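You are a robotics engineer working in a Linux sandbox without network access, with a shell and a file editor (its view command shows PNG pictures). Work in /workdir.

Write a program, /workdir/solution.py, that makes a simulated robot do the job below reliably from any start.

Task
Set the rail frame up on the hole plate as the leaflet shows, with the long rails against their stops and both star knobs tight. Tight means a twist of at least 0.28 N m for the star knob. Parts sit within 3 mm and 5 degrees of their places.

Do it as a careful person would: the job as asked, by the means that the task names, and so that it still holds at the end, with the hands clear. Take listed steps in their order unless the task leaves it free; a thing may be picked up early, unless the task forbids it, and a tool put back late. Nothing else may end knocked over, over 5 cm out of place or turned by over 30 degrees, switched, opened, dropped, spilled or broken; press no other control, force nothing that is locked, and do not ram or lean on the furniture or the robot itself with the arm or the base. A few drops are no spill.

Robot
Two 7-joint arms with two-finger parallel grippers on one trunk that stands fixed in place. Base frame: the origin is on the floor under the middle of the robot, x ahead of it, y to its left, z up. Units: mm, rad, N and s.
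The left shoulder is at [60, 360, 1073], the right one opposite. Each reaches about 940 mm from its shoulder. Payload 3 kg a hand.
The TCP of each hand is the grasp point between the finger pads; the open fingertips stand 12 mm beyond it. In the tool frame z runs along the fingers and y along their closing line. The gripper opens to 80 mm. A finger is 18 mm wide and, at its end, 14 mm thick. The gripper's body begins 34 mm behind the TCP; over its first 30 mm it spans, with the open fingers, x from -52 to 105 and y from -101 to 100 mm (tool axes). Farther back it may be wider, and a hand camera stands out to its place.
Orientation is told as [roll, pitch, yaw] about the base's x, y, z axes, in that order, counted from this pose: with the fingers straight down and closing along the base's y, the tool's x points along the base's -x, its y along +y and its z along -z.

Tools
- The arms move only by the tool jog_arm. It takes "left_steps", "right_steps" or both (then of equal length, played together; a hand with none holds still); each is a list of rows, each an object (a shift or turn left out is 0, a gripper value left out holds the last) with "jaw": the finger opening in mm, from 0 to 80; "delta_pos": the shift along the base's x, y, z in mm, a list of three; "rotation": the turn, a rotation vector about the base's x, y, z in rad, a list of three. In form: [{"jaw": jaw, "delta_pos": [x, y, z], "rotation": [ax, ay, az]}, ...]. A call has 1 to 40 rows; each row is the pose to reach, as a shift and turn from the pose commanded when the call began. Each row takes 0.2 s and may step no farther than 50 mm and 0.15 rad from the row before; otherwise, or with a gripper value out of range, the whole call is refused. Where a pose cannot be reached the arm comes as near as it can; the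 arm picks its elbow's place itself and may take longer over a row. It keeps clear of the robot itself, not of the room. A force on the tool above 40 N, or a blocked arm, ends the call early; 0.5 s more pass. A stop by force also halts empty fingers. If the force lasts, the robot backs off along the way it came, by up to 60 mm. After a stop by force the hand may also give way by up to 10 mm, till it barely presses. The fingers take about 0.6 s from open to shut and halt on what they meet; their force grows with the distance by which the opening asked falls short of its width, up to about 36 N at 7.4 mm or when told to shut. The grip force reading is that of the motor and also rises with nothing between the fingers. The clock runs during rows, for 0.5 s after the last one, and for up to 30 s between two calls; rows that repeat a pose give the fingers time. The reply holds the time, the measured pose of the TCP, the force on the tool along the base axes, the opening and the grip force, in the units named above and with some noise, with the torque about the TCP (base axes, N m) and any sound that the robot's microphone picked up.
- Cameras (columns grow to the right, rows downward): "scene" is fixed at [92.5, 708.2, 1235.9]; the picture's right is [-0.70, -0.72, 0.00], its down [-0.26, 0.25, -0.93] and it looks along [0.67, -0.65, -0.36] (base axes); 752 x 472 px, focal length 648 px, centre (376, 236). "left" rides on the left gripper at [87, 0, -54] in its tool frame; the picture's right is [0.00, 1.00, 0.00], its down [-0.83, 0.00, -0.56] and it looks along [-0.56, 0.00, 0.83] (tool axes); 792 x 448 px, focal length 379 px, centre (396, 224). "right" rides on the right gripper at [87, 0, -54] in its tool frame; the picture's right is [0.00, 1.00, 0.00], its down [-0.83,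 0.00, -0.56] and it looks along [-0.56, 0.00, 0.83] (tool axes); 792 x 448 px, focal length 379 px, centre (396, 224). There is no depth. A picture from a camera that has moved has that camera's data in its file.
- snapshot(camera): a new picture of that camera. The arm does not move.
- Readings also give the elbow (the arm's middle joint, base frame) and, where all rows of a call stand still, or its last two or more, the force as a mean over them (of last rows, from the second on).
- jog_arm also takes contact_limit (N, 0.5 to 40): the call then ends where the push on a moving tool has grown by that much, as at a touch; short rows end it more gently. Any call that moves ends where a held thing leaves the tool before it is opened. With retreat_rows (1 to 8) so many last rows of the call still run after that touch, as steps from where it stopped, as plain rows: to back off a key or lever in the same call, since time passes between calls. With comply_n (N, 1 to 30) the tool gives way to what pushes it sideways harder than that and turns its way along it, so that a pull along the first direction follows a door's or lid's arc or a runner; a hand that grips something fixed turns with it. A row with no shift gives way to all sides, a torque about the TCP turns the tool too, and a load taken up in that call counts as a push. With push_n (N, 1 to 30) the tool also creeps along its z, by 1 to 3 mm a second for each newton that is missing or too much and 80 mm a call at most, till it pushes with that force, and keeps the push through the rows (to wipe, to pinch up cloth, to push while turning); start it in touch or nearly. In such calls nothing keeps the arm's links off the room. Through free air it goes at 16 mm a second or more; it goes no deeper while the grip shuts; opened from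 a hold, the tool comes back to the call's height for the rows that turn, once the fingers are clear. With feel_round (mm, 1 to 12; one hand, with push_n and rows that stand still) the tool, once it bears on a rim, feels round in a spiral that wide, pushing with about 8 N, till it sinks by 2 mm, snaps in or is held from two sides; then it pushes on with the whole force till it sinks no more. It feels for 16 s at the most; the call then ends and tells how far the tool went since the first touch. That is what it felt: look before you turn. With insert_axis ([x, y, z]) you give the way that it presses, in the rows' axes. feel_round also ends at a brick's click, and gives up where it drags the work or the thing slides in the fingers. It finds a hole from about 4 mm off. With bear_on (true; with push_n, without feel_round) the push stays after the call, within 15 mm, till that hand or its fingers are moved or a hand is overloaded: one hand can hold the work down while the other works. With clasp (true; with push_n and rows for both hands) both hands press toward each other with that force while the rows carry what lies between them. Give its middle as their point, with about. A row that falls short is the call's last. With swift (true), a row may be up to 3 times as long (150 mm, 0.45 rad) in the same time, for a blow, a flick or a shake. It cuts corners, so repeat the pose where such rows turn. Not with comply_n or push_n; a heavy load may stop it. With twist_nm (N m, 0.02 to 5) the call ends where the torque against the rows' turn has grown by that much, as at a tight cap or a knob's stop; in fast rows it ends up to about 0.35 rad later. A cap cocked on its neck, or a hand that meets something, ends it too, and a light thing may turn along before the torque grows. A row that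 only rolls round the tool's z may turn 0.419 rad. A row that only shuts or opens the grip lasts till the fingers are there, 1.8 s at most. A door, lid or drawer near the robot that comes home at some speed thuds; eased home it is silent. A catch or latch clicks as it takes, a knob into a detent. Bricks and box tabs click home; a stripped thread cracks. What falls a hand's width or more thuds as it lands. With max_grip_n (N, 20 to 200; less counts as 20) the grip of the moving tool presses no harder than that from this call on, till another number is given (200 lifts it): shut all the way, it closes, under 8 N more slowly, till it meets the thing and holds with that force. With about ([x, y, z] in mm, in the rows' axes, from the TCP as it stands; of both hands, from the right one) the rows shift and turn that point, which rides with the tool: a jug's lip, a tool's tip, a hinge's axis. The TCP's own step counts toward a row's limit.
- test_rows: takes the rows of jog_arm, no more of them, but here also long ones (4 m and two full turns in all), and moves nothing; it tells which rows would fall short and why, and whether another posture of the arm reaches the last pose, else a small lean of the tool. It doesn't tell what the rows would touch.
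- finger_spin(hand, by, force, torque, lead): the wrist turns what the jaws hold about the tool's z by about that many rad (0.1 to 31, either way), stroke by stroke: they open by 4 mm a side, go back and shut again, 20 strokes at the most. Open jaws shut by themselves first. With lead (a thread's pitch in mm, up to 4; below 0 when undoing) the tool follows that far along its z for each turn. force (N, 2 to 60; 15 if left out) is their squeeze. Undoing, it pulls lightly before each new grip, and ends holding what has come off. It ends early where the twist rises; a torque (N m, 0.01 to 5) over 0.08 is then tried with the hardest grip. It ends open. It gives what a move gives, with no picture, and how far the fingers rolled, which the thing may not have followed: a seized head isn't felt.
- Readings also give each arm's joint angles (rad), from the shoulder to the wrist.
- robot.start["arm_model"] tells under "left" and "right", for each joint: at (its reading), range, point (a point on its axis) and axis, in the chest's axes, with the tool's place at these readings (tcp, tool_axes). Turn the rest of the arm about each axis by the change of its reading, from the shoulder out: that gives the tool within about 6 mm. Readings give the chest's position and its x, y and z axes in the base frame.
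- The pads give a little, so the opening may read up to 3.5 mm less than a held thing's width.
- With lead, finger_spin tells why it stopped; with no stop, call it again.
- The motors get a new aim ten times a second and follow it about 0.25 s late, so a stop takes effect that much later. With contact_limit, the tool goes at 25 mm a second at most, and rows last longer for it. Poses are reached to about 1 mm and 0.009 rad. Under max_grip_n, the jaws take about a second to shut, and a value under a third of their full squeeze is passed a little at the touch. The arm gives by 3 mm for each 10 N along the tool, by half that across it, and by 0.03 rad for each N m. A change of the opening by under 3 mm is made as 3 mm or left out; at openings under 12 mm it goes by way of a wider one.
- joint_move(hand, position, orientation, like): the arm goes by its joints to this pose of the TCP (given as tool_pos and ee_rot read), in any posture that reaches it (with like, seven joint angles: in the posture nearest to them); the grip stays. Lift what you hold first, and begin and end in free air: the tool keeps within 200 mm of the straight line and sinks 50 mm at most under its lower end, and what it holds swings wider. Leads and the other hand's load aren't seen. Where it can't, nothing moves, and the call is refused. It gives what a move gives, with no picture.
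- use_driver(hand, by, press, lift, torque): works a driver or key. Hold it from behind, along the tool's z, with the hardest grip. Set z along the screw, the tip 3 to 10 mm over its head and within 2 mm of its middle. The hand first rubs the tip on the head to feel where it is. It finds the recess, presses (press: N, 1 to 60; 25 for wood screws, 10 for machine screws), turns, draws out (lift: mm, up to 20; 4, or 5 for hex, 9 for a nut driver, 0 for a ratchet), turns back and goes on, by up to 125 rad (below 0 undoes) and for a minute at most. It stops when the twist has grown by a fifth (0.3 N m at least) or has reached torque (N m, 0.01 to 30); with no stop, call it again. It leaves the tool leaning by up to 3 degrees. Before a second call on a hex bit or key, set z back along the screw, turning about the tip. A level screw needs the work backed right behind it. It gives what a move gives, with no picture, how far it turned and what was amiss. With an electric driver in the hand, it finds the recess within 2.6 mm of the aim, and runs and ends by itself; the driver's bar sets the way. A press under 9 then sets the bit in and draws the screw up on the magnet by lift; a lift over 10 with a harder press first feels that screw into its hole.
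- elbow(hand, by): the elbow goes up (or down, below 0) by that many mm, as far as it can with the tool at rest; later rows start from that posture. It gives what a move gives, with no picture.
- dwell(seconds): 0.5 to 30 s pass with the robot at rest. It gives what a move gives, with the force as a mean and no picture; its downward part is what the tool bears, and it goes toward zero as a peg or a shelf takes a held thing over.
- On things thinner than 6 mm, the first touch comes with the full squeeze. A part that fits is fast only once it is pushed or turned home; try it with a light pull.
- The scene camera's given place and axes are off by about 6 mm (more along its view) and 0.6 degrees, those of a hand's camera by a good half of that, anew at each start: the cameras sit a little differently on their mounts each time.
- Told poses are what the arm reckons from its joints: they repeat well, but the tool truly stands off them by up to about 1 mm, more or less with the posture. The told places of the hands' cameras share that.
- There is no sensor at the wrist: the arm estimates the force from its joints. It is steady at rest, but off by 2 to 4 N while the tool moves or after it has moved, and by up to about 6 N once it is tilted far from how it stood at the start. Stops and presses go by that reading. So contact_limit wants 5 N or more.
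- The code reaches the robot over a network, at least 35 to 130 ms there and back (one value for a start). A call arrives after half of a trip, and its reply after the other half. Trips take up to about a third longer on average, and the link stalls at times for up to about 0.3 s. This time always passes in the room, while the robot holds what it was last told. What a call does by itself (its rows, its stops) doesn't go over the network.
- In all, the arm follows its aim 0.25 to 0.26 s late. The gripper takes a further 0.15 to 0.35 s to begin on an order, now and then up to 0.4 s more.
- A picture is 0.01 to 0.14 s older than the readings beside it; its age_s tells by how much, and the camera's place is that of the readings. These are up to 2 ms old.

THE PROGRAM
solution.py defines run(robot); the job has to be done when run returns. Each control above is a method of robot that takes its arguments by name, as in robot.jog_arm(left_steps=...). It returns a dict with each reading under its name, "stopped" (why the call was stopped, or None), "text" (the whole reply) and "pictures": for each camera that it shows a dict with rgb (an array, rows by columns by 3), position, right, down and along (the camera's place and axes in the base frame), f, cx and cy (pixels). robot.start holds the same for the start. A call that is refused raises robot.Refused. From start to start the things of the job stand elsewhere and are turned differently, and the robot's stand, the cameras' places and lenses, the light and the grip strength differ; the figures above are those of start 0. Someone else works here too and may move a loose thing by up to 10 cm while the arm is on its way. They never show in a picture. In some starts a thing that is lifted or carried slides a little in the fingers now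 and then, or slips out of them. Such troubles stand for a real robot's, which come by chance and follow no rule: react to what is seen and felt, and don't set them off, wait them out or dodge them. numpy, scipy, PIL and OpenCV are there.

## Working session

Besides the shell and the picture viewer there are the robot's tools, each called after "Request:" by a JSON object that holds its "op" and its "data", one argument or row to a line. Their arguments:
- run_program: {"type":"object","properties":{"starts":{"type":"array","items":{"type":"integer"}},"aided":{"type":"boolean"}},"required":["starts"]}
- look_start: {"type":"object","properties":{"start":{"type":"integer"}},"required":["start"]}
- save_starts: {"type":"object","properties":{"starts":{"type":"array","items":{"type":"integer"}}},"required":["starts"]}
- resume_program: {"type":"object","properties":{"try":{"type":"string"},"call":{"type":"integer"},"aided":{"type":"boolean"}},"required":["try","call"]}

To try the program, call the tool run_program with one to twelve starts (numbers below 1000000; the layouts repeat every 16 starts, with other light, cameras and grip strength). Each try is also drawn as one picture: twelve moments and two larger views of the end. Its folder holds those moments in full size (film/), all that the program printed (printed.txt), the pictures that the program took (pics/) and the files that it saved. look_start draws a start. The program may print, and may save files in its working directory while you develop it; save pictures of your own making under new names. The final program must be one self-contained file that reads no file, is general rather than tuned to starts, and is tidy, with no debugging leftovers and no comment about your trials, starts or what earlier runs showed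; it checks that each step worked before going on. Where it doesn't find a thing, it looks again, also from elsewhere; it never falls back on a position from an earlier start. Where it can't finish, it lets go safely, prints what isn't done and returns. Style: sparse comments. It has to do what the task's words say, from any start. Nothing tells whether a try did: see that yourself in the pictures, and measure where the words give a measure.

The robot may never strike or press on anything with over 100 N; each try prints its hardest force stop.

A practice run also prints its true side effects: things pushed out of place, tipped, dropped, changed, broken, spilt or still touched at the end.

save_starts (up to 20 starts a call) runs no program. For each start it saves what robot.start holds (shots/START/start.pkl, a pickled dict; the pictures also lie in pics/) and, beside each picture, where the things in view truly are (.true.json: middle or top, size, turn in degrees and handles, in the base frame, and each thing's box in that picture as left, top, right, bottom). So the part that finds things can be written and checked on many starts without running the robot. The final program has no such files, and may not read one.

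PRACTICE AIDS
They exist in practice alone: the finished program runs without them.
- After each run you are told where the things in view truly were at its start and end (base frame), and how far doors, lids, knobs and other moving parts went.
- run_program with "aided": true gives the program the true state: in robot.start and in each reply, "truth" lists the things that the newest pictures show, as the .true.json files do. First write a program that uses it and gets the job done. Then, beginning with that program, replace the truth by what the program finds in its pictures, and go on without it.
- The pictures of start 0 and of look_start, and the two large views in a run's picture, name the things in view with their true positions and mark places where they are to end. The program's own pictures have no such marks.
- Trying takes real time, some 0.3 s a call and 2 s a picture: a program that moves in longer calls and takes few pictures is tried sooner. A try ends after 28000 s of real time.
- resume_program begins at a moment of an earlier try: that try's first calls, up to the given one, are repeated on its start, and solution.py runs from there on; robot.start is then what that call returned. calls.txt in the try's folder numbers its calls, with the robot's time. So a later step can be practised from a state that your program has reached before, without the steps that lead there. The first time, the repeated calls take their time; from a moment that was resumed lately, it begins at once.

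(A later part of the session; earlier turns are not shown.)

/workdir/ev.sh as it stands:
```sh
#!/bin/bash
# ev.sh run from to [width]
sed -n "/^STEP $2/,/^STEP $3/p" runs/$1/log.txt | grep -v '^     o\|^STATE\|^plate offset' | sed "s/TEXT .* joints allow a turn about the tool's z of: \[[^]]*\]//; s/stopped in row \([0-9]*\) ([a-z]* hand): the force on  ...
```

Request:
{"op": "run_program", "data": {
  "starts": [320,321,322,323,324,325,326,327,328,329,330,331]
}}

```text
start 320: the program ran to its end; ended at 1419 s after 551 calls; force stops 0; side effects: none; picture: runs/020_start320/film.png
truly, at the start (base frame, mm): stop pin middle [709.0, 314.0, 775.0], turned -92.0 degrees; stop pin middle [708.0, 264.0, 775.0], turned -92.0 degrees; stop pin middle [759.0, 312.0, 775.0], turned -92.0 degrees; stop pin middle [758.0, 262.0, 775.0], turned -92.0 degrees; stop pin middle [809.0, 310.0, 775.0], turned -92.0 degrees; stop pin middle [808.0, 260.0, 775.0], turned -92.0 degrees; earth post middle [858.0, 259.0, 778.0], turned -92.0 degrees; long frame rail middle [575.0, 163.0, 755.0], turned -91.0 degrees; short frame rail middle [697.0, -326.0, 755.0], turned 2.0 degrees; clamp bar middle [806.0, -411.0, 756.0], turned -7.0 degrees; thrust washer middle [672.0, -394.0, 754.0], turned -97.0 degrees; long frame rail middle [594.0, -245.0, 755.0], turned -86.0 degrees; short frame rail middle [830.0, -296.0, 755.0], turned 20.0 degrees; clamp bar middle [799.0, -466.0, 756.0], turned -7.0 degrees; thrust washer middle [665.0, -449.0, 754.0], turned -97.0 degrees; star knob middle [743.0, 386.0, 757.0], turned -96.0 degrees
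truly, at the end (base frame, mm): stop pin middle [679.0, -146.0, 777.0], turned -124.0 degrees; stop pin middle [880.0, 105.0, 777.0], turned -113.0 degrees; stop pin middle [831.0, 155.0, 777.0], turned -101.0 degrees; stop pin middle [680.0, 104.0, 777.0], turned -101.0 degrees; stop pin middle [880.0, -145.0, 777.0], turned -124.0 degrees; stop pin middle [730.0, 155.0, 777.0], turned -102.0 degrees; earth post middle [780.0, -195.0, 780.0], turned -140.0 degrees; long frame rail middle [712.0, -20.0, 783.0], turned -90.0 degrees; short frame rail middle [781.0, 54.0, 783.0], turned 0.0 degrees; clamp bar middle [780.0, -96.0, 804.0], turned 0.0 degrees; thrust washer middle [780.0, -95.0, 814.0], turned -76.0 degrees; long frame rail middle [848.0, -19.0, 783.0], turned 90.0 degrees; short frame rail middle [781.0, -95.0, 783.0], turned 0.0 degrees; clamp bar middle [780.0, 55.0, 804.0], turned 0.0 degrees; thrust washer middle [780.0, 54.0, 814.0], turned -77.0 degrees; star knob middle [780.0, 55.0, 835.0], turned -168.0 degrees
Setback: the star knob is not on its stud.
The rail frame is set up, and both star knobs are tight.

start 321: the program ran to its end; ended at 2890 s after 1575 calls; force stops 0; side effects: none; picture: runs/020_start321/film.png
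truly, at the start (base frame, mm): stop pin middle [726.0, 282.0, 775.0], turned -84.0 degrees; stop pin middle [732.0, 233.0, 775.0], turned -84.0 degrees; stop pin middle [776.0, 288.0, 775.0], turned -84.0 degrees; stop pin middle [781.0, 238.0, 775.0], turned -84.0 degrees; stop pin middle [826.0, 293.0, 775.0], turned -84.0 degrees; stop pin middle [831.0, 243.0, 775.0], turned -84.0 degrees; earth post middle [881.0, 249.0, 778.0], turned -84.0 degrees; long frame rail middle [622.0, 153.0, 755.0], turned -89.0 degrees; short frame rail middle [676.0, -299.0, 755.0], turned -2.0 degrees; clamp bar middle [810.0, -372.0, 756.0], turned 3.0 degrees; thrust washer middle [675.0, -379.0, 754.0], turned -87.0 degrees; long frame rail middle [584.0, -207.0, 755.0], turned -93.0 degrees; short frame rail middle [853.0, -250.0, 755.0], turned -13.0 degrees; clamp bar middle [813.0, -427.0, 756.0], turned 3.0 degrees; thrust washer middle [678.0, -434.0, 754.0], turned -87.0 degrees; star knob middle [611.0, 371.0, 757.0], turned -54.0 degrees
truly, at the end (base frame, mm): stop pin middle [880.0, 105.0, 777.0], turned -93.0 degrees; stop pin middle [680.0, -145.0, 777.0], turned -104.0 degrees; stop pin middle [680.0, 105.0, 777.0], turned -93.0 degrees; stop pin middle [830.0, 154.0, 777.0], turned -93.0 degrees; stop pin middle [730.0, 154.0, 777.0], turned -84.0 degrees; earth post middle [780.0, -195.0, 780.0], turned -131.0 degrees; long frame rail middle [622.0, 153.0, 755.0], turned -89.0 degrees; short frame rail middle [780.0, 54.0, 783.0], turned 0.0 degrees; clamp bar middle [810.0, -372.0, 756.0], turned 3.0 degrees; thrust washer middle [675.0, -379.0, 754.0], turned -87.0 degrees; long frame rail middle [584.0, -207.0, 755.0], turned -93.0 degrees; short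 frame rail middle [853.0, -250.0, 755.0], turned -13.0 degrees; clamp bar middle [813.0, -427.0, 756.0], turned 3.0 degrees; thrust washer middle [678.0, -434.0, 754.0], turned -87.0 degrees; star knob middle [611.0, 371.0, 757.0], turned -54.0 degrees; star knob middle [846.0, 421.0, 757.0], turned -80.0 degrees
Setback: there is no way to grip the short rail.
Setback: there is no way to grip the short rail.
Setback: there is no way to grip the short rail.
Setback: there is no way to grip the short rail.
Setback: there is no way to grip the short rail.
Setback: the short rail could not be taken.
Stopped: it failed six times. Not done: right short rail, far long rail, near long rail, long rails against their stops, left clamp bar, right clamp bar, left washer, right washer, long rails still against their stops, left star knob, right star knob, the last check.

start 322: the program ran to its end; ended at 1233 s after 488 calls; force stops 0; side effects: none; picture: runs/020_start322/film.png
truly, at the start (base frame, mm): stop pin middle [710.0, 299.0, 775.0], turned -80.0 degrees; stop pin middle [718.0, 249.0, 775.0], turned -80.0 degrees; stop pin middle [759.0, 307.0, 775.0], turned -80.0 degrees; stop pin middle [767.0, 258.0, 775.0], turned -80.0 degrees; stop pin middle [808.0, 315.0, 775.0], turned -80.0 degrees; stop pin middle [817.0, 266.0, 775.0], turned -80.0 degrees; earth post middle [866.0, 274.0, 778.0], turned -80.0 degrees; long frame rail middle [592.0, 179.0, 755.0], turned -94.0 degrees; short frame rail middle [700.0, -264.0, 755.0], turned 8.0 degrees; clamp bar middle [863.0, -393.0, 756.0], turned 2.0 degrees; thrust washer middle [728.0, -398.0, 754.0], turned -88.0 degrees; long frame rail middle [610.0, -197.0, 755.0], turned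 -89.0 degrees; short frame rail middle [820.0, -331.0, 755.0], turned 1.0 degrees; clamp bar middle [865.0, -448.0, 756.0], turned 2.0 degrees; thrust washer middle [730.0, -453.0, 754.0], turned -88.0 degrees; star knob middle [743.0, 390.0, 757.0], turned -88.0 degrees
truly, at the end (base frame, mm): stop pin middle [880.0, 105.0, 777.0], turned -92.0 degrees; stop pin middle [680.0, -145.0, 777.0], turned -101.0 degrees; stop pin middle [680.0, 105.0, 777.0], turned -79.0 degrees; stop pin middle [830.0, 155.0, 777.0], turned -90.0 degrees; stop pin middle [730.0, 155.0, 777.0], turned -83.0 degrees; stop pin middle [880.0, -145.0, 777.0], turned -125.0 degrees; earth post middle [780.0, -195.0, 780.0], turned -129.0 degrees; long frame rail middle [712.0, -20.0, 783.0], turned -90.0 degrees; short frame rail middle [781.0, 54.0, 783.0], turned 0.0 degrees; clamp bar middle [780.0, 55.0, 804.0], turned 0.0 degrees; thrust washer middle [780.0, 55.0, 814.0], turned -73.0 degrees; long frame rail middle [848.0, -20.0, 783.0], turned 90.0 degrees; short frame rail middle [780.0, -95.0, 783.0], turned 0.0 degrees; clamp bar middle [779.0, -96.0, 804.0], turned -1.0 degrees; thrust washer middle [780.0, -96.0, 814.0], turned -67.0 degrees; star knob middle [780.0, 55.0, 835.0], turned -168.0 degrees
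The rail frame is set up, and both star knobs are tight.

start 323: the program ran to its end; ended at 1310 s after 495 calls; force stops 0; side effects: none; picture: runs/020_start323/film.png
truly, at the start (base frame, mm): stop pin middle [717.0, 270.0, 775.0], turned -74.0 degrees; stop pin middle [731.0, 222.0, 775.0], turned -74.0 degrees; stop pin middle [765.0, 283.0, 775.0], turned -74.0 degrees; stop pin middle [779.0, 235.0, 775.0], turned -74.0 degrees; stop pin middle [813.0, 297.0, 775.0], turned -74.0 degrees; stop pin middle [827.0, 249.0, 775.0], turned -74.0 degrees; earth post middle [875.0, 263.0, 778.0], turned -74.0 degrees; long frame rail middle [586.0, 195.0, 755.0], turned -93.0 degrees; short frame rail middle [686.0, -298.0, 755.0], turned -19.0 degrees; clamp bar middle [846.0, -402.0, 756.0], turned 4.0 degrees; thrust washer middle [712.0, -411.0, 754.0], turned -86.0 degrees; long frame rail middle [592.0, -220.0, 755.0], turned -91.0 degrees; short frame rail middle [827.0, -315.0, 755.0], turned -9.0 degrees; clamp bar middle [850.0, -457.0, 756.0], turned 4.0 degrees; thrust washer middle [715.0, -466.0, 754.0], turned -86.0 degrees; star knob middle [705.0, 394.0, 757.0], turned -100.0 degrees
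truly, at the end (base frame, mm): stop pin middle [880.0, 105.0, 777.0], turned -66.0 degrees; stop pin middle [680.0, -145.0, 777.0], turned -93.0 degrees; stop pin middle [680.0, 105.0, 777.0], turned -65.0 degrees; stop pin middle [830.0, 155.0, 777.0], turned -83.0 degrees; stop pin middle [730.0, 155.0, 777.0], turned -56.0 degrees; stop pin middle [880.0, -145.0, 777.0], turned -110.0 degrees; long frame rail middle [712.0, -19.0, 783.0], turned -90.0 degrees; short frame rail middle [780.0, 55.0, 783.0], turned 0.0 degrees; clamp bar middle [781.0, 55.0, 804.0], turned 0.0 degrees; thrust washer middle [780.0, 55.0, 814.0], turned -47.0 degrees; long frame rail middle [848.0, -19.0, 783.0], turned 90.0 degrees; short frame rail middle [780.0, -95.0, 783.0], turned 0.0 degrees; clamp bar middle [781.0, -95.0, 804.0], turned 0.0 degrees; thrust washer middle [780.0, -95.0, 814.0], turned -65.0 degrees; star knob middle [780.0, 55.0, 835.0], turned 150.0 degrees; star knob middle [780.0, -95.0, 835.0], turned 108.0 degrees
The rail frame is set up, and both star knobs are tight.

start 324: the program ran to its end; ended at 1349 s after 530 calls; force stops 0; side effects: none; picture: runs/020_start324/film.png
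truly, at the start (base frame, mm): stop pin middle [780.0, 313.0, 775.0], turned -112.0 degrees; stop pin middle [761.0, 267.0, 775.0], turned -112.0 degrees; stop pin middle [826.0, 294.0, 775.0], turned -112.0 degrees; stop pin middle [808.0, 248.0, 775.0], turned -112.0 degrees; stop pin middle [873.0, 275.0, 775.0], turned -112.0 degrees; stop pin middle [854.0, 229.0, 775.0], turned -112.0 degrees; earth post middle [900.0, 210.0, 778.0], turned -112.0 degrees; long frame rail middle [591.0, 196.0, 755.0], turned -83.0 degrees; short frame rail middle [700.0, -248.0, 755.0], turned 0.0 degrees; clamp bar middle [834.0, -421.0, 756.0], turned -26.0 degrees; thrust washer middle [713.0, -361.0, 754.0], turned -116.0 degrees; long frame rail middle [611.0, -183.0, 755.0], turned -90.0 degrees; short frame rail middle [843.0, -259.0, 755.0], turned 23.0 degrees; clamp bar middle [810.0, -470.0, 756.0], turned -26.0 degrees; thrust washer middle [689.0, -410.0, 754.0], turned -116.0 degrees; star knob middle [681.0, 343.0, 757.0], turned -112.0 degrees
truly, at the end (base frame, mm): stop pin middle [680.0, -145.0, 777.0], turned -145.0 degrees; stop pin middle [880.0, 105.0, 777.0], turned -142.0 degrees; stop pin middle [830.0, 155.0, 777.0], turned -122.0 degrees; stop pin middle [680.0, 105.0, 777.0], turned -143.0 degrees; stop pin middle [880.0, -145.0, 777.0], turned -146.0 degrees; stop pin middle [730.0, 155.0, 777.0], turned -132.0 degrees; earth post middle [780.0, -195.0, 780.0], turned -141.0 degrees; long frame rail middle [712.0, -20.0, 783.0], turned -90.0 degrees; short frame rail middle [780.0, 54.0, 783.0], turned 0.0 degrees; clamp bar middle [780.0, -96.0, 804.0], turned 0.0 degrees; thrust washer middle [780.0, -95.0, 814.0], turned -95.0 degrees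; long frame rail middle [848.0, -19.0, 783.0], turned -90.0 degrees; short frame rail middle [781.0, -95.0, 783.0], turned 0.0 degrees; clamp bar middle [780.0, 54.0, 804.0], turned 0.0 degrees; star knob middle [780.0, 55.0, 835.0], turned 175.0 degrees; star knob middle [780.0, -95.0, 835.0], turned -134.0 degrees
The rail frame is set up, and both star knobs are tight.

start 325: the program ran to its end; ended at 2274 s after 1056 calls; force stops 0; side effects: none; picture: runs/020_start325/film.png
truly, at the start (base frame, mm): stop pin middle [722.0, 290.0, 775.0], turned -76.0 degrees; stop pin middle [734.0, 241.0, 775.0], turned -76.0 degrees; stop pin middle [771.0, 302.0, 775.0], turned -76.0 degrees; stop pin middle [783.0, 253.0, 775.0], turned -76.0 degrees; stop pin middle [820.0, 314.0, 775.0], turned -76.0 degrees; stop pin middle [831.0, 265.0, 775.0], turned -76.0 degrees; earth post middle [880.0, 277.0, 778.0], turned -76.0 degrees; long frame rail middle [633.0, 203.0, 755.0], turned -95.0 degrees; short frame rail middle [688.0, -263.0, 755.0], turned 9.0 degrees; clamp bar middle [799.0, -404.0, 756.0], turned -13.0 degrees; thrust washer middle [668.0, -373.0, 754.0], turned -103.0 degrees; long frame rail middle [584.0, -139.0, 755.0], turned -85.0 degrees; short frame rail middle [838.0, -302.0, 755.0], turned -2.0 degrees; clamp bar middle [786.0, -457.0, 756.0], turned -13.0 degrees; thrust washer middle [655.0, -426.0, 754.0], turned -103.0 degrees; star knob middle [678.0, 412.0, 757.0], turned -123.0 degrees
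truly, at the end (base frame, mm): stop pin middle [880.0, 105.0, 777.0], turned -143.0 degrees; stop pin middle [679.0, -145.0, 777.0], turned -101.0 degrees; stop pin middle [680.0, 104.0, 777.0], turned -143.0 degrees; stop pin middle [830.0, 155.0, 777.0], turned -85.0 degrees; stop pin middle [730.0, 155.0, 777.0], turned -133.0 degrees; stop pin middle [880.0, -146.0, 777.0], turned -112.0 degrees; earth post middle [780.0, -195.0, 780.0], turned -124.0 degrees; long frame rail middle [712.0, -20.0, 783.0], turned -90.0 degrees; short frame rail middle [779.0, 55.0, 783.0], turned 0.0 degrees; clamp bar middle [780.0, -96.0, 804.0], turned 0.0 degrees; thrust washer middle [780.0, -95.0, 814.0], turned 83.0 degrees; long frame rail middle [848.0, -19.0, 783.0], turned 90.0 degrees; short frame rail middle [780.0, -96.0, 783.0], turned 0.0 degrees; clamp bar middle [780.0, 55.0, 804.0], turned 0.0 degrees; star knob middle [780.0, 55.0, 835.0], turned 145.0 degrees; star knob middle [780.0, -95.0, 835.0], turned -94.0 degrees
Setback: the washer slipped out of the fingers.
Setback: there is no way to grip the washer.
Setback: there is no way to grip the washer.
The rail frame is set up, and both star knobs are tight.

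start 326: the program ran to its end; ended at 1272 s after 478 calls; force stops 0; side effects: none; picture: runs/020_start326/film.png
truly, at the start (base frame, mm): stop pin middle [735.0, 298.0, 775.0], turned -106.0 degrees; stop pin middle [722.0, 250.0, 775.0], turned -106.0 degrees; stop pin middle [783.0, 285.0, 775.0], turned -106.0 degrees; stop pin middle [770.0, 236.0, 775.0], turned -106.0 degrees; stop pin middle [831.0, 271.0, 775.0], turned -106.0 degrees; stop pin middle [818.0, 223.0, 775.0], turned -106.0 degrees; earth post middle [866.0, 210.0, 778.0], turned -106.0 degrees; long frame rail middle [604.0, 155.0, 755.0], turned -88.0 degrees; short frame rail middle [681.0, -282.0, 755.0], turned 23.0 degrees; clamp bar middle [832.0, -427.0, 756.0], turned -23.0 degrees; thrust washer middle [708.0, -373.0, 754.0], turned -113.0 degrees; long frame rail middle [577.0, -215.0, 755.0], turned -92.0 degrees; short frame rail middle [843.0, -297.0, 755.0], turned 3.0 degrees; clamp bar middle [811.0, -477.0, 756.0], turned -23.0 degrees; thrust washer middle [686.0, -424.0, 754.0], turned -113.0 degrees; star knob middle [611.0, 375.0, 757.0], turned -110.0 degrees
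truly, at the end (base frame, mm): stop pin middle [680.0, -145.0, 777.0], turned -132.0 degrees; stop pin middle [880.0, 105.0, 777.0], turned -145.0 degrees; stop pin middle [830.0, 155.0, 777.0], turned -115.0 degrees; stop pin middle [680.0, 105.0, 777.0], turned -145.0 degrees; stop pin middle [880.0, -145.0, 777.0], turned -148.0 degrees; stop pin middle [730.0, 155.0, 777.0], turned -135.0 degrees; earth post middle [780.0, -196.0, 780.0], turned -152.0 degrees; long frame rail middle [712.0, -20.0, 783.0], turned -90.0 degrees; short frame rail middle [780.0, 55.0, 783.0], turned 0.0 degrees; clamp bar middle [780.0, -95.0, 804.0], turned 0.0 degrees; thrust washer middle [780.0, -95.0, 814.0], turned -93.0 degrees; long frame rail middle [848.0, -20.0, 783.0], turned 90.0 degrees; short frame rail middle [780.0, -95.0, 783.0], turned 0.0 degrees; clamp bar middle [781.0, 55.0, 804.0], turned 0.0 degrees; star knob middle [780.0, 55.0, 835.0], turned 171.0 degrees; star knob middle [780.0, -95.0, 835.0], turned -94.0 degrees
The rail frame is set up, and both star knobs are tight.

start 327: the program ran to its end; ended at 1303 s after 505 calls; force stops 0; side effects: none; picture: runs/020_start327/film.png
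truly, at the start (base frame, mm): stop pin middle [672.0, 284.0, 775.0], turned -77.0 degrees; stop pin middle [683.0, 236.0, 775.0], turned -77.0 degrees; stop pin middle [721.0, 296.0, 775.0], turned -77.0 degrees; stop pin middle [732.0, 247.0, 775.0], turned -77.0 degrees; stop pin middle [769.0, 307.0, 775.0], turned -77.0 degrees; stop pin middle [781.0, 258.0, 775.0], turned -77.0 degrees; earth post middle [829.0, 270.0, 778.0], turned -77.0 degrees; long frame rail middle [584.0, 215.0, 755.0], turned -92.0 degrees; short frame rail middle [717.0, -285.0, 755.0], turned -6.0 degrees; clamp bar middle [878.0, -371.0, 756.0], turned -4.0 degrees; thrust washer middle [744.0, -361.0, 754.0], turned -94.0 degrees; long frame rail middle [579.0, -175.0, 755.0], turned -91.0 degrees; short frame rail middle [836.0, -267.0, 755.0], turned 25.0 degrees; clamp bar middle [874.0, -425.0, 756.0], turned -4.0 degrees; thrust washer middle [740.0, -416.0, 754.0], turned -94.0 degrees; star knob middle [704.0, 403.0, 757.0], turned -92.0 degrees
truly, at the end (base frame, mm): stop pin middle [880.0, 105.0, 777.0], turned -144.0 degrees; stop pin middle [679.0, -145.0, 777.0], turned -101.0 degrees; stop pin middle [680.0, 105.0, 777.0], turned -145.0 degrees; stop pin middle [830.0, 155.0, 777.0], turned -86.0 degrees; stop pin middle [730.0, 155.0, 777.0], turned -135.0 degrees; stop pin middle [880.0, -145.0, 777.0], turned -114.0 degrees; earth post middle [780.0, -196.0, 780.0], turned -125.0 degrees; long frame rail middle [712.0, -20.0, 783.0], turned -90.0 degrees; short frame rail middle [781.0, 55.0, 783.0], turned 0.0 degrees; clamp bar middle [780.0, -95.0, 804.0], turned 0.0 degrees; thrust washer middle [780.0, -95.0, 814.0], turned -82.0 degrees; long frame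 rail middle [848.0, -20.0, 783.0], turned -90.0 degrees; short frame rail middle [780.0, -96.0, 783.0], turned 0.0 degrees; clamp bar middle [781.0, 55.0, 804.0], turned 0.0 degrees; thrust washer middle [780.0, 55.0, 814.0], turned -55.0 degrees; star knob middle [780.0, 55.0, 835.0], turned 167.0 degrees
The rail frame is set up, and both star knobs are tight.

start 328: the program ran to its end; ended at 1280 s after 506 calls; force stops 0; side effects: none; picture: runs/020_start328/film.png
truly, at the start (base frame, mm): stop pin middle [659.0, 309.0, 775.0], turned -90.0 degrees; stop pin middle [659.0, 259.0, 775.0], turned -90.0 degrees; stop pin middle [709.0, 309.0, 775.0], turned -90.0 degrees; stop pin middle [709.0, 259.0, 775.0], turned -90.0 degrees; stop pin middle [759.0, 308.0, 775.0], turned -90.0 degrees; stop pin middle [759.0, 258.0, 775.0], turned -90.0 degrees; earth post middle [809.0, 258.0, 778.0], turned -90.0 degrees; long frame rail middle [583.0, 199.0, 755.0], turned -93.0 degrees; short frame rail middle [698.0, -275.0, 755.0], turned 3.0 degrees; clamp bar middle [878.0, -385.0, 756.0], turned 24.0 degrees; thrust washer middle [755.0, -440.0, 754.0], turned -66.0 degrees; long frame rail middle [583.0, -200.0, 755.0], turned -92.0 degrees; short frame rail middle [839.0, -292.0, 755.0], turned -11.0 degrees; clamp bar middle [901.0, -435.0, 756.0], turned 24.0 degrees; thrust washer middle [777.0, -490.0, 754.0], turned -66.0 degrees; star knob middle [706.0, 395.0, 757.0], turned -115.0 degrees
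truly, at the end (base frame, mm): stop pin middle [680.0, -145.0, 777.0], turned -120.0 degrees; stop pin middle [880.0, 105.0, 777.0], turned -112.0 degrees; stop pin middle [830.0, 155.0, 777.0], turned -101.0 degrees; stop pin middle [680.0, 105.0, 777.0], turned -110.0 degrees; stop pin middle [880.0, -145.0, 777.0], turned -124.0 degrees; stop pin middle [730.0, 155.0, 777.0], turned -101.0 degrees; earth post middle [780.0, -195.0, 780.0], turned -138.0 degrees; long frame rail middle [712.0, -19.0, 783.0], turned -90.0 degrees; short frame rail middle [780.0, 54.0, 783.0], turned 0.0 degrees; clamp bar middle [780.0, 55.0, 804.0], turned 0.0 degrees; thrust washer middle [780.0, 55.0, 814.0], turned -36.0 degrees; long frame rail middle [848.0, -19.0, 783.0], turned 90.0 degrees; short frame rail middle [780.0, -95.0, 783.0], turned 0.0 degrees; clamp bar middle [781.0, -95.0, 804.0], turned 0.0 degrees; thrust washer middle [780.0, -95.0, 814.0], turned -36.0 degrees; star knob middle [780.0, 55.0, 835.0], turned 149.0 degrees
The rail frame is set up, and both star knobs are tight.

start 329: the program ran to its end; ended at 1213 s after 477 calls; force stops 0; side effects: none; picture: runs/020_start329/film.png
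truly, at the start (base frame, mm): stop pin middle [658.0, 269.0, 775.0], turned -86.0 degrees; stop pin middle [661.0, 219.0, 775.0], turned -86.0 degrees; stop pin middle [708.0, 272.0, 775.0], turned -86.0 degrees; stop pin middle [711.0, 222.0, 775.0], turned -86.0 degrees; stop pin middle [758.0, 275.0, 775.0], turned -86.0 degrees; stop pin middle [761.0, 225.0, 775.0], turned -86.0 degrees; earth post middle [811.0, 228.0, 778.0], turned -86.0 degrees; long frame rail middle [580.0, 167.0, 755.0], turned -95.0 degrees; short frame rail middle [722.0, -289.0, 755.0], turned 0.0 degrees; clamp bar middle [846.0, -400.0, 756.0], turned 4.0 degrees; thrust washer middle [712.0, -411.0, 754.0], turned -86.0 degrees; long frame rail middle [594.0, -186.0, 755.0], turned -83.0 degrees; short frame rail middle [855.0, -276.0, 755.0], turned -20.0 degrees; clamp bar middle [851.0, -455.0, 756.0], turned 4.0 degrees; thrust washer middle [716.0, -465.0, 754.0], turned -86.0 degrees; star knob middle [708.0, 406.0, 757.0], turned -114.0 degrees
truly, at the end (base frame, mm): stop pin middle [880.0, 105.0, 777.0], turned -146.0 degrees; stop pin middle [679.0, -145.0, 777.0], turned -101.0 degrees; stop pin middle [680.0, 104.0, 777.0], turned -146.0 degrees; stop pin middle [830.0, 155.0, 777.0], turned -86.0 degrees; stop pin middle [730.0, 155.0, 777.0], turned -125.0 degrees; stop pin middle [880.0, -145.0, 777.0], turned -124.0 degrees; earth post middle [780.0, -195.0, 780.0], turned -135.0 degrees; long frame rail middle [712.0, -19.0, 783.0], turned -90.0 degrees; short frame rail middle [780.0, 54.0, 783.0], turned 0.0 degrees; clamp bar middle [780.0, 54.0, 804.0], turned 0.0 degrees; thrust washer middle [780.0, 54.0, 814.0], turned -56.0 degrees; long frame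 rail middle [848.0, -19.0, 783.0], turned -90.0 degrees; short frame rail middle [781.0, -96.0, 783.0], turned 1.0 degrees; clamp bar middle [780.0, -95.0, 804.0], turned 0.0 degrees; thrust washer middle [780.0, -95.0, 814.0], turned -65.0 degrees; star knob middle [780.0, 55.0, 835.0], turned 138.0 degrees
The rail frame is set up, and both star knobs are tight.

start 330: the program ran to its end; ended at 1345 s after 525 calls; force stops 0; side effects: none; picture: runs/020_start330/film.png
truly, at the start (base frame, mm): stop pin middle [738.0, 317.0, 775.0], turned -109.0 degrees; stop pin middle [721.0, 269.0, 775.0], turned -109.0 degrees; stop pin middle [785.0, 300.0, 775.0], turned -109.0 degrees; stop pin middle [768.0, 253.0, 775.0], turned -109.0 degrees; stop pin middle [832.0, 284.0, 775.0], turned -109.0 degrees; stop pin middle [816.0, 237.0, 775.0], turned -109.0 degrees; earth post middle [863.0, 220.0, 778.0], turned -109.0 degrees; long frame rail middle [577.0, 203.0, 755.0], turned -89.0 degrees; short frame rail middle [700.0, -276.0, 755.0], turned -6.0 degrees; clamp bar middle [822.0, -394.0, 756.0], turned -11.0 degrees; thrust washer middle [689.0, -368.0, 754.0], turned -101.0 degrees; long frame rail middle [594.0, -209.0, 755.0], turned -96.0 degrees; short frame rail middle [821.0, -278.0, 755.0], turned 5.0 degrees; clamp bar middle [811.0, -448.0, 756.0], turned -11.0 degrees; thrust washer middle [679.0, -422.0, 754.0], turned -101.0 degrees; star knob middle [729.0, 436.0, 757.0], turned -60.0 degrees
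truly, at the end (base frame, mm): stop pin middle [680.0, -145.0, 777.0], turned -137.0 degrees; stop pin middle [880.0, 105.0, 777.0], turned -140.0 degrees; stop pin middle [830.0, 155.0, 777.0], turned -120.0 degrees; stop pin middle [680.0, 105.0, 777.0], turned -135.0 degrees; stop pin middle [880.0, -145.0, 777.0], turned -146.0 degrees; stop pin middle [730.0, 155.0, 777.0], turned -130.0 degrees; earth post middle [780.0, -195.0, 780.0], turned -158.0 degrees; long frame rail middle [712.0, -20.0, 783.0], turned -90.0 degrees; short frame rail middle [780.0, 54.0, 783.0], turned 0.0 degrees; clamp bar middle [781.0, -95.0, 804.0], turned 0.0 degrees; thrust washer middle [780.0, -95.0, 814.0], turned -80.0 degrees; long frame rail middle [848.0, -19.0, 783.0], turned 90.0 degrees; short frame rail middle [780.0, -96.0, 783.0], turned -1.0 degrees; clamp bar middle [780.0, 55.0, 804.0], turned 0.0 degrees; thrust washer middle [780.0, 54.0, 814.0], turned -71.0 degrees; star knob middle [780.0, 55.0, 835.0], turned -169.0 degrees
Setback: the long rail stuck on its way.
Setback: the long rail could not be gripped at its end.
The rail frame is set up, and both star knobs are tight.

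start 331: the program ran to its end; ended at 1304 s after 490 calls; force stops 0; side effects: none; picture: runs/020_start331/film.png
truly, at the start (base frame, mm): stop pin middle [702.0, 307.0, 775.0], turned -97.0 degrees; stop pin middle [695.0, 258.0, 775.0], turned -97.0 degrees; stop pin middle [751.0, 301.0, 775.0], turned -97.0 degrees; stop pin middle [745.0, 252.0, 775.0], turned -97.0 degrees; stop pin middle [801.0, 295.0, 775.0], turned -97.0 degrees; stop pin middle [795.0, 245.0, 775.0], turned -97.0 degrees; earth post middle [844.0, 239.0, 778.0], turned -97.0 degrees; long frame rail middle [604.0, 229.0, 755.0], turned -86.0 degrees; short frame rail middle [706.0, -289.0, 755.0], turned 3.0 degrees; clamp bar middle [847.0, -412.0, 756.0], turned -10.0 degrees; thrust washer middle [714.0, -388.0, 754.0], turned -100.0 degrees; long frame rail middle [592.0, -192.0, 755.0], turned -82.0 degrees; short frame rail middle [906.0, -267.0, 755.0], turned 4.0 degrees; clamp bar middle [837.0, -466.0, 756.0], turned -10.0 degrees; thrust washer middle [704.0, -442.0, 754.0], turned -100.0 degrees; star knob middle [702.0, 424.0, 757.0], turned -80.0 degrees
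truly, at the end (base frame, mm): stop pin middle [680.0, -145.0, 777.0], turned -124.0 degrees; stop pin middle [880.0, 105.0, 777.0], turned -137.0 degrees; stop pin middle [830.0, 155.0, 777.0], turned -105.0 degrees; stop pin middle [680.0, 105.0, 777.0], turned -134.0 degrees; stop pin middle [880.0, -145.0, 777.0], turned -133.0 degrees; stop pin middle [730.0, 155.0, 777.0], turned -125.0 degrees; earth post middle [780.0, -195.0, 780.0], turned -146.0 degrees; long frame rail middle [712.0, -19.0, 783.0], turned -90.0 degrees; short frame rail middle [780.0, 55.0, 783.0], turned 0.0 degrees; clamp bar middle [780.0, -95.0, 804.0], turned 0.0 degrees; thrust washer middle [780.0, -95.0, 814.0], turned -79.0 degrees; long frame rail middle [848.0, -19.0, 783.0], turned -90.0 degrees; short frame rail middle [780.0, -95.0, 783.0], turned 0.0 degrees; clamp bar middle [780.0, 55.0, 804.0], turned 0.0 degrees; thrust washer middle [780.0, 55.0, 814.0], turned -70.0 degrees; star knob middle [780.0, 55.0, 835.0], turned -160.0 degrees
The rail frame is set up, and both star knobs are tight.
```

```bash
cd /workdir; ./ev.sh 020_start321 'right short' 'far long' | grep -v 'jog [0-9]* \[.*jaw 7[9]\|^refind.*True\|jaw 80' | head -70
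```

```text
STEP right short rail 432
 434.9 r jog 3 [-12.82 74.94 134.52] F [-0.6, -1.4, 0.9] jaw 50.5 0.0 
examine short rail [ 73.05 -229.72 -28.04] -> [ 73.09 -229.67 -28.09] axis [0. 0. 1.] [np.float64(0.86)] [True, True, True] True
examine short rail [ 73.05 -230.13 -28.36] -> [ 73.06 -229.66 -28.03] axis [0. 0. 1.] [np.float64(0.86)] [True, True, True] True
examine short rail [-116.18 56.47 29.72] -> [-126.19 57.19 17.78] axis [ 0.09 -0.07 0.99] [np.float64(0.2)] [True, True, True] False
examine short rail [ 64.72 -205.3 -1.32] -> [ 68.1 -214.81 -11.62] axis [-0.05 -0.06 1. ] [np.float64(0.22)] [True, False, True] False
examine short rail [-125.74 56.39 30.29] -> [-128.71 56.77 30.96] axis [ 0.13 -0.09 0.99] [np.float64(0.19)] [False, True, True] False
examine short rail [-192.14 -71.67 -30.03] -> [-195.3 -71.59 -29.95] axis [ 0.16 -0. 0.99] [np.float64(0.53)] [True, True, True] True
examine short rail [ 92.31 -112.97 19.34] -> [ 95.56 -107.94 29.63] axis [ 1. -0. -0.01] [np.float64(0.57)] [True, False, False] False
examine short rail [ 95.42 -143.37 -6.45] -> [ 94.8 -141.89 -1.09] axis [ 1. -0. -0.03] [np.float64(0.64)] [True, False, True] True
examine short rail [ 92.26 -125.36 19.95] -> [ 95.13 -128.87 14.36] axis [ 1. 0. -0.02] [np.float64(0.56)] [False, False, False] False
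examine short rail [ 64.12 -220.85 -3.03] -> [ 69.46 -224.09 -15.53] axis [-0.36 -0.01 0.93] [np.float64(0.25)] [True, True, True] True
examine short rail [-194.7 -134.54 -29.91] -> [-197.91 -134.95 -30.28] axis [ 0.16 -0. 0.99] [np.float64(0.42)] [True, True, True] True
examine short rail [-193.9 -120.85 -29.64] -> [-197.45 -118.36 -30.75] axis [0.16 0. 0.99] [np.float64(0.54)] [True, True, True] True
examine short rail [-92.84 231.8 50.79] -> [-91.72 228.48 57.39] axis [ 0.99 0.11 -0.11] [np.float64(0.34)] [True, True, False] False
examine short rail [-193.57 -113.7 -30.12] -> [-194.86 -118.08 -37.49] axis [ 0.04 -0.04 1. ] [np.float64(0.94)] [True, True, True] True
examine short rail [-157.61 209.67 -26.06] -> [-159.61 210.86 -29.57] axis [ 0. -0. 1.] [np.float64(0.31)] [True, True, True] False
examine short rail [ 166.81 -155.72 19.1 ] -> [ 163.73 -154.15 13.94] axis [ 0.29 -0.01 0.96] [np.float64(0.36)] [True, False, False] False
examine short rail [ 125.03 -158.19 -5.46] -> [ 126.12 -154.39 -7. ] axis [ 1. -0.09 0.04] [np.float64(0.59)] [True, True, True] False
SETBACK there is no way to grip the short rail
examine short rail [ 72.92 -229.59 -28.11] -> [ 73.08 -229.69 -28.41] axis [ 0. -0. 1.] [np.float64(0.9)] [True, True, True] True
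examine short rail [ 72.84 -228.64 -28.47] -> [ 72.98 -229.73 -28.67] axis [ 0. -0. 1.] [np.float64(0.92)] [True, True, True] True
examine short rail [132.53 -45.65 49.69] -> [131.33 -50.41 64.29] axis [ 0.99 -0.09 0.05] [np.float64(0.61)] [True, True, False] False
examine short rail [ 173.55 -151.27 -10.9 ] -> [ 166.05 -148.97 10.87] axis [ 0.98 -0.09 0.19] [np.float64(0.5)] [True, True, True] False
examine short rail [ 185.55 -144.07 -26.53] -> [ 197.97 -146.09 -19.21] axis [-0.72 0.03 0.69] [np.float64(0.3)] [False, False, False] True
examine short rail [ 120.71 -142.77 19.69] -> [ 125.71 -137.9 5.52] axis [ 0.99 -0.09 0.09] [np.float64(0.39)] [True, False, True] False
examine short rail [ 91.97 -109.71 20.24] -> [ 95.3 -115.34 19.55] axis [ 1. -0. -0.01] [np.float64(0.58)] [False, False, False] False
examine short rail [ 95.21 -143.87 -6.38] -> [ 94.83 -148.68 -12.74] axis [ 1. 0. -0.03] [np.float64(0.65)] [True, False, False] True
examine short rail [ 92.05 -125. 20. ] -> [ 95.39 -130.06 12.65] axis [ 1. 0. -0.01] [np.float64(0.63)] [True, False, False] False
examine short rail [ 122.68 -112.63 19.26] -> [ 127.15 -104.63 14.98] axis [ 0.99 -0.09 0.1 ] [np.float64(0.51)] [True, False, True] False
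SETBACK there is no way to grip the short rail
examine short rail [ 72.91 -229.84 -28.11] -> [ 72.95 -229.68 -27.95] axis [ 0. -0. 1.] [np.float64(0.88)] [True, True, True] True
examine short rail [ 72.86 -229.59 -28.18] -> [ 73.18 -229.63 -27.77] axis [ 0. -0. 1.] [np.float64(0.86)] [True, True, True] True
examine short rail [131.26 -47.29 19.87] -> [133.66 -43.1 20.07] axis [ 0.99 -0.09 0.08] [np.float64(0.63)] [True, True, True] False
examine short rail [ 95.04 -123.52 -6.39] -> [ 94.59 -125.21 -16.28] axis [ 1. -0. -0.02] [np.float64(0.67)] [True, False, False] True
examine short rail [ 94.92 -110.17 -5.66] -> [ 94.65 -117.4 -11.01] axis [ 1. -0. -0.03] [np.float64(0.66)] [True, False, False] True
examine short rail [ 91.9 -109.77 19.88] -> [ 95.44 -107.12 31.12] axis [ 1. 0. -0.02] [np.float64(0.58)] [True, False, True] False
examine short rail [ 126.06 -152.7 -6.38] -> [ 125.97 -151.36 -6.28] axis [ 1. -0.09 0.04] [np.float64(0.59)] [True, True, True] False
SETBACK there is no way to grip the short rail
examine short rail [ 73.01 -229.65 -28.1 ] -> [ 73.07 -229.73 -28.33] axis [ 0. -0. 1.] [np.float64(0.89)] [True, True, True] True
examine short rail [ 73.08 -229.27 -28.01] -> [ 72.98 -229.69 -28.22] axis [ 0. -0. 1.] [np.float64(0.88)] [True, True, True] True
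examine short rail [133.03 0.87 51.13] -> [134.97 3.14 38.15] axis [ 0.99 -0.09 0.1 ] [np.float64(0.45)] [True, True, True] False
examine short rail [ 92.1 -109.56 20.13] -> [ 95. -114.24 17.2 ] axis [ 1. -0. -0.01] [np.float64(0.61)] [False, False, False] False
examine short rail [ 95.04 -109.94 -5.48] -> [ 94.75 -117.05 -11.02] axis [ 1. 0. -0.03] [np.float64(0.67)] [True, False, False] True
examine short rail [ 95.25 -143.95 -6.44] -> [ 94.4 -151.96 -18.18] axis [ 1. -0.01 -0.02] [np.float64(0.56)] [True, False, False] True
examine short rail [ 172.59 -151.92 -9.24] -> [ 168.61 -155.45 6.32] axis [ 0.96 -0.09 0.28] [np.float64(0.45)] [True, False, True] False
examine short rail [ 176.8 -155.85 7.25] -> [ 177.17 -155.65 5.78] axis [-0.2 0.04 0.98] [np.float64(0.36)] [True, False, False] False
examine short rail [ 120.36 -147.86 19.82] -> [ 124.26 -149.36 6.32] axis [ 0.99 -0.09 0.09] [np.float64(0.38)] [True, False, True] False
examine short rail [ 64.93 -205.16 -1.26] -> [ 56. -187.99 16.86] axis [ 0.01 -0.2 0.98] [np.float64(0.18)] [True, False, False] False
examine short rail [-125.74 56.73 30.1 ] -> [-128.96 56.86 30.73] axis [ 0.13 -0.09 0.99] [np.float64(0.2)] [False, True, True] False
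examine short rail [-192.2 -72.05 -30.34] -> [-195.41 -71.43 -30.45] axis [ 0.16 -0. 0.99] [np.float64(0.52)] [True, True, True] True
examine short rail [90.38 95.29 19.63] -> [92.93 95.2 15.52] axis [0.99 0. 0.12] [np.float64(0.36)] [True, False, True] False
examine short rail [ 86.75 144.5 49.31] -> [ 90.22 142.94 58.97] axis [ 0.94 0.06 -0.32] [np.float64(0.25)] [True, False, True] False
examine short rail [122.62 -50.27 20.85] -> [127.14 -53.65 21.27] axis [ 1. -0.02 -0.09] [np.float64(0.28)] [True, True, True] False
examine short rail [ 63.65 -220.97 -3.17] -> [ 69.42 -223.86 -15.41] axis [-0.36 -0.01 0.93] [np.float64(0.24)] [True, True, True] False
examine short rail [-194.65 -133.32 -30.22] -> [-197.76 -131.01 -30.71] axis [0.16 0. 0.99] [np.float64(0.51)] [True, True, True] True
examine short rail [-194.39 -133.38 -29.81] -> [-197.91 -130.65 -30.89] axis [ 0.16 -0. 0.99] [np.float64(0.55)] [True, True, True] True
examine short rail [-92.78 232.19 49.31] -> [-91.54 228.76 56.45] axis [ 0.99 0.11 -0.12] [np.float64(0.35)] [True, True, False] False
examine short rail [-193.89 -121.16 -30.23] -> [-193.79 -126.59 -34.95] axis [ 0. -0. 1.] [np.float64(0.88)] [True, True, True] True
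examine short rail [-157.18 181.39 -26.68] -> [-159.32 183.99 -30.05] axis [-0. 0. 1.] [np.float64(0.3)] [True, True, True] False
examine short rail [ 83.64 -263.45 42.99] -> [ 88.02 -266.17 55.5 ] axis [ 0.18 0.97 -0.16] [np.float64(0.28)] [True, False, True] False
examine short rail [ 172.73 -135.49 -8.26] -> [ 168.82 -143.61 5.16] axis [ 0.97 -0.09 0.23] [np.float64(0.47)] [True, False, True] False
examine short rail [ 62.73 -261.61 48.46] -> [ 61.03 -263.86 54.04] axis [ 0.21 0.94 -0.26] [np.float64(0.31)] [True, False, True] False
examine short rail [-170.17 54.06 48.12] -> [-165.57 52.73 75.51] axis [ 1. 0.01 -0.02] [np.float64(0.41)] [False, True, True] False
examine short rail [-198.33 -67.51 46.33] -> [-198.98 -68.47 39.24] axis [ 1. -0.04 -0.06] [np.float64(0.55)] [True, True, True] False
 1138.7 r jog 18 [-181.23 -27.1 85.8 ] F [-1.7, -2.3, 0.6] jaw 41.0 0.0 
refind short rail [-203.19 -69.82 39.23] [-4.22 -1.35 -0.01] 0.23 False
 1140.0 r jog 3 [-181.85 -26.66 135.79] F [0.3, 0.0, 1.8] jaw 41.0 0.0 
examine short rail [-203.18 -80.94 46.34] -> [-201.33 -81.44 38.01] axis [ 1. -0.04 -0. ] [np.float64(0.37)] [True, True, True] False
examine short rail [-205.97 -155.45 45.77] -> [-204.02 -148.3 35.43] axis [ 1. -0.04 -0.01] [np.float64(0.37)] [True, True, True] False
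```

```bash
cd /workdir && ./ev.sh 020_start330 'far long' 'near long' | head -90
```

```text
STEP far long rail 435
 444.7 l jog 40 [-256.66 385.78 236.66] F [1.2, 0.5, -1.6] jaw 50.5 0.0 
 447.2 l jog 10 [-309.9 489.51 259.56] F [0.3, -0.2, -0.2] jaw 50.5 0.1 
 455.1 r jog 37 [-184.67 -189.53 42.43] F [-3.3, 1.0, -0.2] jaw 50.5 0.0 
refind long rail [-186.03 -189.55 -27.72] [-1.2 0.13 0.2 ] 0.78 True
 456.6 r jog 4 [-186.34 -189.44 20.55] F [-1.2, -0.2, 0.3] jaw 50.5 0.0 
 458.3 r jog 6 c9.0 [-185.04 -189.53 0.15] F [-1.7, 0.0, -0.6] jaw 50.5 0.1 
 460.2 r jog 2 [-185.04 -189.53 0.15] F [-2.2, -0.3, -0.6] jaw 39.9 38.3 
 461.7 r jog 5 [-185.64 -190.03 27.55] F [-3.0, 0.9, -5.0] jaw 39.9 38.2 
 468.6 r jog 32 [ 65.13 -153.57 77.45] F [-2.0, 0.6, -6.1] jaw 39.9 38.5 
grip long rail [0.44 0.21 1.11] [ -0.29 -24.73 -6.65] 0.75 0.85
 470.0 r jog 2 [ 65.21 -152.67 68.92] F [-1.7, 1.4, -6.3] jaw 39.9 38.3 
 471.9 r jog 7 c9.0 [ 64.61 -152.07 58.52] F [-3.1, -0.2, -5.9] jaw 39.9 37.6 
 474.7 r jog 11 c9.0 [ 65.41 -153.07 29.82] F [-2.9, 1.1, 1.9] jaw 39.9 38.0 
 476.6 r jog 7 [ 64.71 -153.77 74.92] F [-2.0, -1.5, -4.9] jaw 39.9 37.8 
grip long rail [-0. 0.03 -0.21] [-0.04 -0.37 -0.26] 0.85 0.88
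 477.9 r jog 2 [ 63.69 -151.56 67.87] F [-2.7, 0.7, -5.1] jaw 39.9 38.4 
 478.9 r jog 2 [ 64.19 -152.56 69.17] F [-2.2, 0.6, -4.5] jaw 39.9 37.7 
 480.8 r jog 7 c9.0 [ 64.29 -152.06 59.17] F [-3.1, 0.5, -4.3] jaw 39.9 37.7 
 483.6 r jog 11 c9.0 [ 65.19 -152.16 29.67] F [-5.2, -0.8, 2.0] jaw 39.9 38.1 
 485.3 r jog 2 [ 65.09 -152.16 29.67] F [-3.0, -2.3, -1.3] jaw 50.9 0.1 
 486.9 r jog 5 [ 64.49 -152.66 69.47] F [-1.5, -0.6, -0.5] jaw 50.9 0.0 
sits long rail [ 0.23 -0.54 1.76] 2 0.84
 488.1 r jog 3 [ 64.18 -152.87 134.92] F [-2.4, -0.3, -1.4] jaw 50.9 0.1 
 490.5 r jog 9 [ 55.6 -304.11 71.02] F [-1.7, -0.3, -1.3] jaw 50.9 0.1 
refind long rail [ 65.85 -151.53 1.81] [0.79 2.11 0.05] 0.97 True
 491.9 r jog 4 [ 55.96 -301.89 50.2 ] F [-3.1, -0.7, -3.6] jaw 50.9 0.1 
 493.6 r jog 6 c9.0 [ 56.56 -301.79 30.2 ] F [-2.8, 0.3, -0.4] jaw 50.9 0.1 
 495.1 r jog 2 [ 56.46 -301.79 30.1 ] F [-3.1, 0.2, -0.5] jaw 39.9 38.4 
 498.2 r jog 13 c9.0 [ 66.16 -243.56 30.4 ] F [-2.6, -0.6, 3.3] jaw 39.9 38.2 
 500.2 r jog 9 c9.0 [ 66.98 -220.65 30.3 ] F [-1.1, 2.3, 1.8] jaw 39.9 38.4 TOUCH7
 501.6 r jog 4 c9.0 [ 68.35 -210.35 30.4 ] F [-3.7, -0.1, -1.2] jaw 39.9 38.5 TOUCH4
 502.6 r jog 2 c9.0 [ 68.04 -208.75 30.2 ] F [-1.6, -0.7, 0.5] jaw 39.9 38.2 
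 503.7 r jog 12 c9.0 [ 68.42 -203.55 30.2 ] F [-3.1, 1.4, 0.6] jaw 39.9 38.0 TOUCH3
 504.8 r jog 11 c9.0 [ 68.42 -202.95 30.3 ] F [-3.0, -0.7, 1.9] jaw 39.9 38.1 TOUCH2
 506.5 r jog 6 [ 67.38 -218.85 30.3 ] F [-3.0, 2.9, 5.4] jaw 39.9 37.7 
 508.4 r jog 14 c9.0 [ 68.6 -197.75 30.3 ] F [-2.1, 1.8, -1.0] jaw 39.9 37.9 TOUCH7
 510.9 r jog 10 c9.0 [ 68.48 -162.15 30.7 ] F [-2.2, 0.2, -0.2] jaw 39.9 37.9 TOUCH10
 512.0 r jog 3 c9.0 [ 67.37 -157.85 30.7 ] F [-3.3, -1.9, 0.6] jaw 39.9 38.5 
 513.0 r jog 12 c8 [ 67.46 -156.05 30.8 ] F [-4.0, 0.2, 1.3] jaw 39.9 38.3 TOUCH2
 514.4 r jog 2 [ 67.56 -156.95 29.2 ] F [-2.6, -0.5, -1.9] jaw 50.9 0.0 
 515.9 r jog 5 [ 68.16 -156.85 71.8 ] F [-1.5, 0.7, -1.5] jaw 50.9 0.0 
end at [65.58 -5.63 1.87]
SETBACK the long rail stuck on its way
 516.8 r jog 2 [ 66.46 -156.65 69.6 ] F [-1.9, 0.7, -2.1] jaw 50.9 0.0 
refind long rail [67.04 -6.7 0.14] [ 1.46 -1.07 0.14] 0.49 False
 518.3 r jog 3 [ 66.4 -156.83 135.3 ] F [-3.0, 0.0, -1.2] jaw 50.9 0.0 
 526.9 r jog 40 [ 35.38 -5.44 190.1 ] F [-3.2, 0.5, -2.2] jaw 79.8 0.0 
 544.4 r jog 3 [ 37.03 -70.44 134.55] F [-3.6, 0.9, -1.3] jaw 79.8 0.0 
 546.2 r jog 5 [ 37.13 50.4 134.94] F [-3.6, 0.4, 0.2] jaw 79.8 0.0 
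examine long rail [66.76 -9.43 0.61] -> [66.77 -6.64 0.68] axis [ 0. -0. 1.] [np.float64(0.77)] [True, True, True] False
SETBACK the long rail could not be gripped at its end
 555.9 r jog 40 [ 66.77 -156.6 104.94] F [-3.3, -0.1, -1.8] jaw 50.9 0.0 
 556.8 r jog 2 [ 66.67 -157.7 70.34] F [-2.7, -0.3, -1.6] jaw 50.9 0.1 
refind long rail [67.13 -6.08 0.88] [0.35 0.56 0.2 ] 0.73 True
 558.2 r jog 4 [ 67.43 -156.84 49.83] F [-4.3, 0.0, -1.7] jaw 50.9 0.1 
 560.0 r jog 6 c9.0 [ 66.33 -157.04 28.93] F [-2.2, 0.5, -2.6] jaw 50.9 0.0 
 562.2 r jog 2 [ 66.33 -157.14 28.23] F [-2.1, -0.3, -0.4] jaw 39.9 37.8 
 563.5 r jog 2 c9.0 [ 68.03 -156.74 28.73] F [-2.7, -0.3, -1.0] jaw 39.9 37.9 
 565.2 r jog 12 c8 [ 67.92 -153.84 28.93] F [-2.9, 1.8, -1.3] jaw 39.9 37.6 TOUCH6
 566.5 r jog 2 [ 68.12 -154.64 28.23] F [-3.3, 0.4, -1.0] jaw 50.9 0.1 
 568.1 r jog 5 [ 68.32 -154.54 70.53] F [-3.2, -0.5, -2.0] jaw 50.9 0.1 
end at [66.38 -2.86 1.15]
STEP near long rail 568
```

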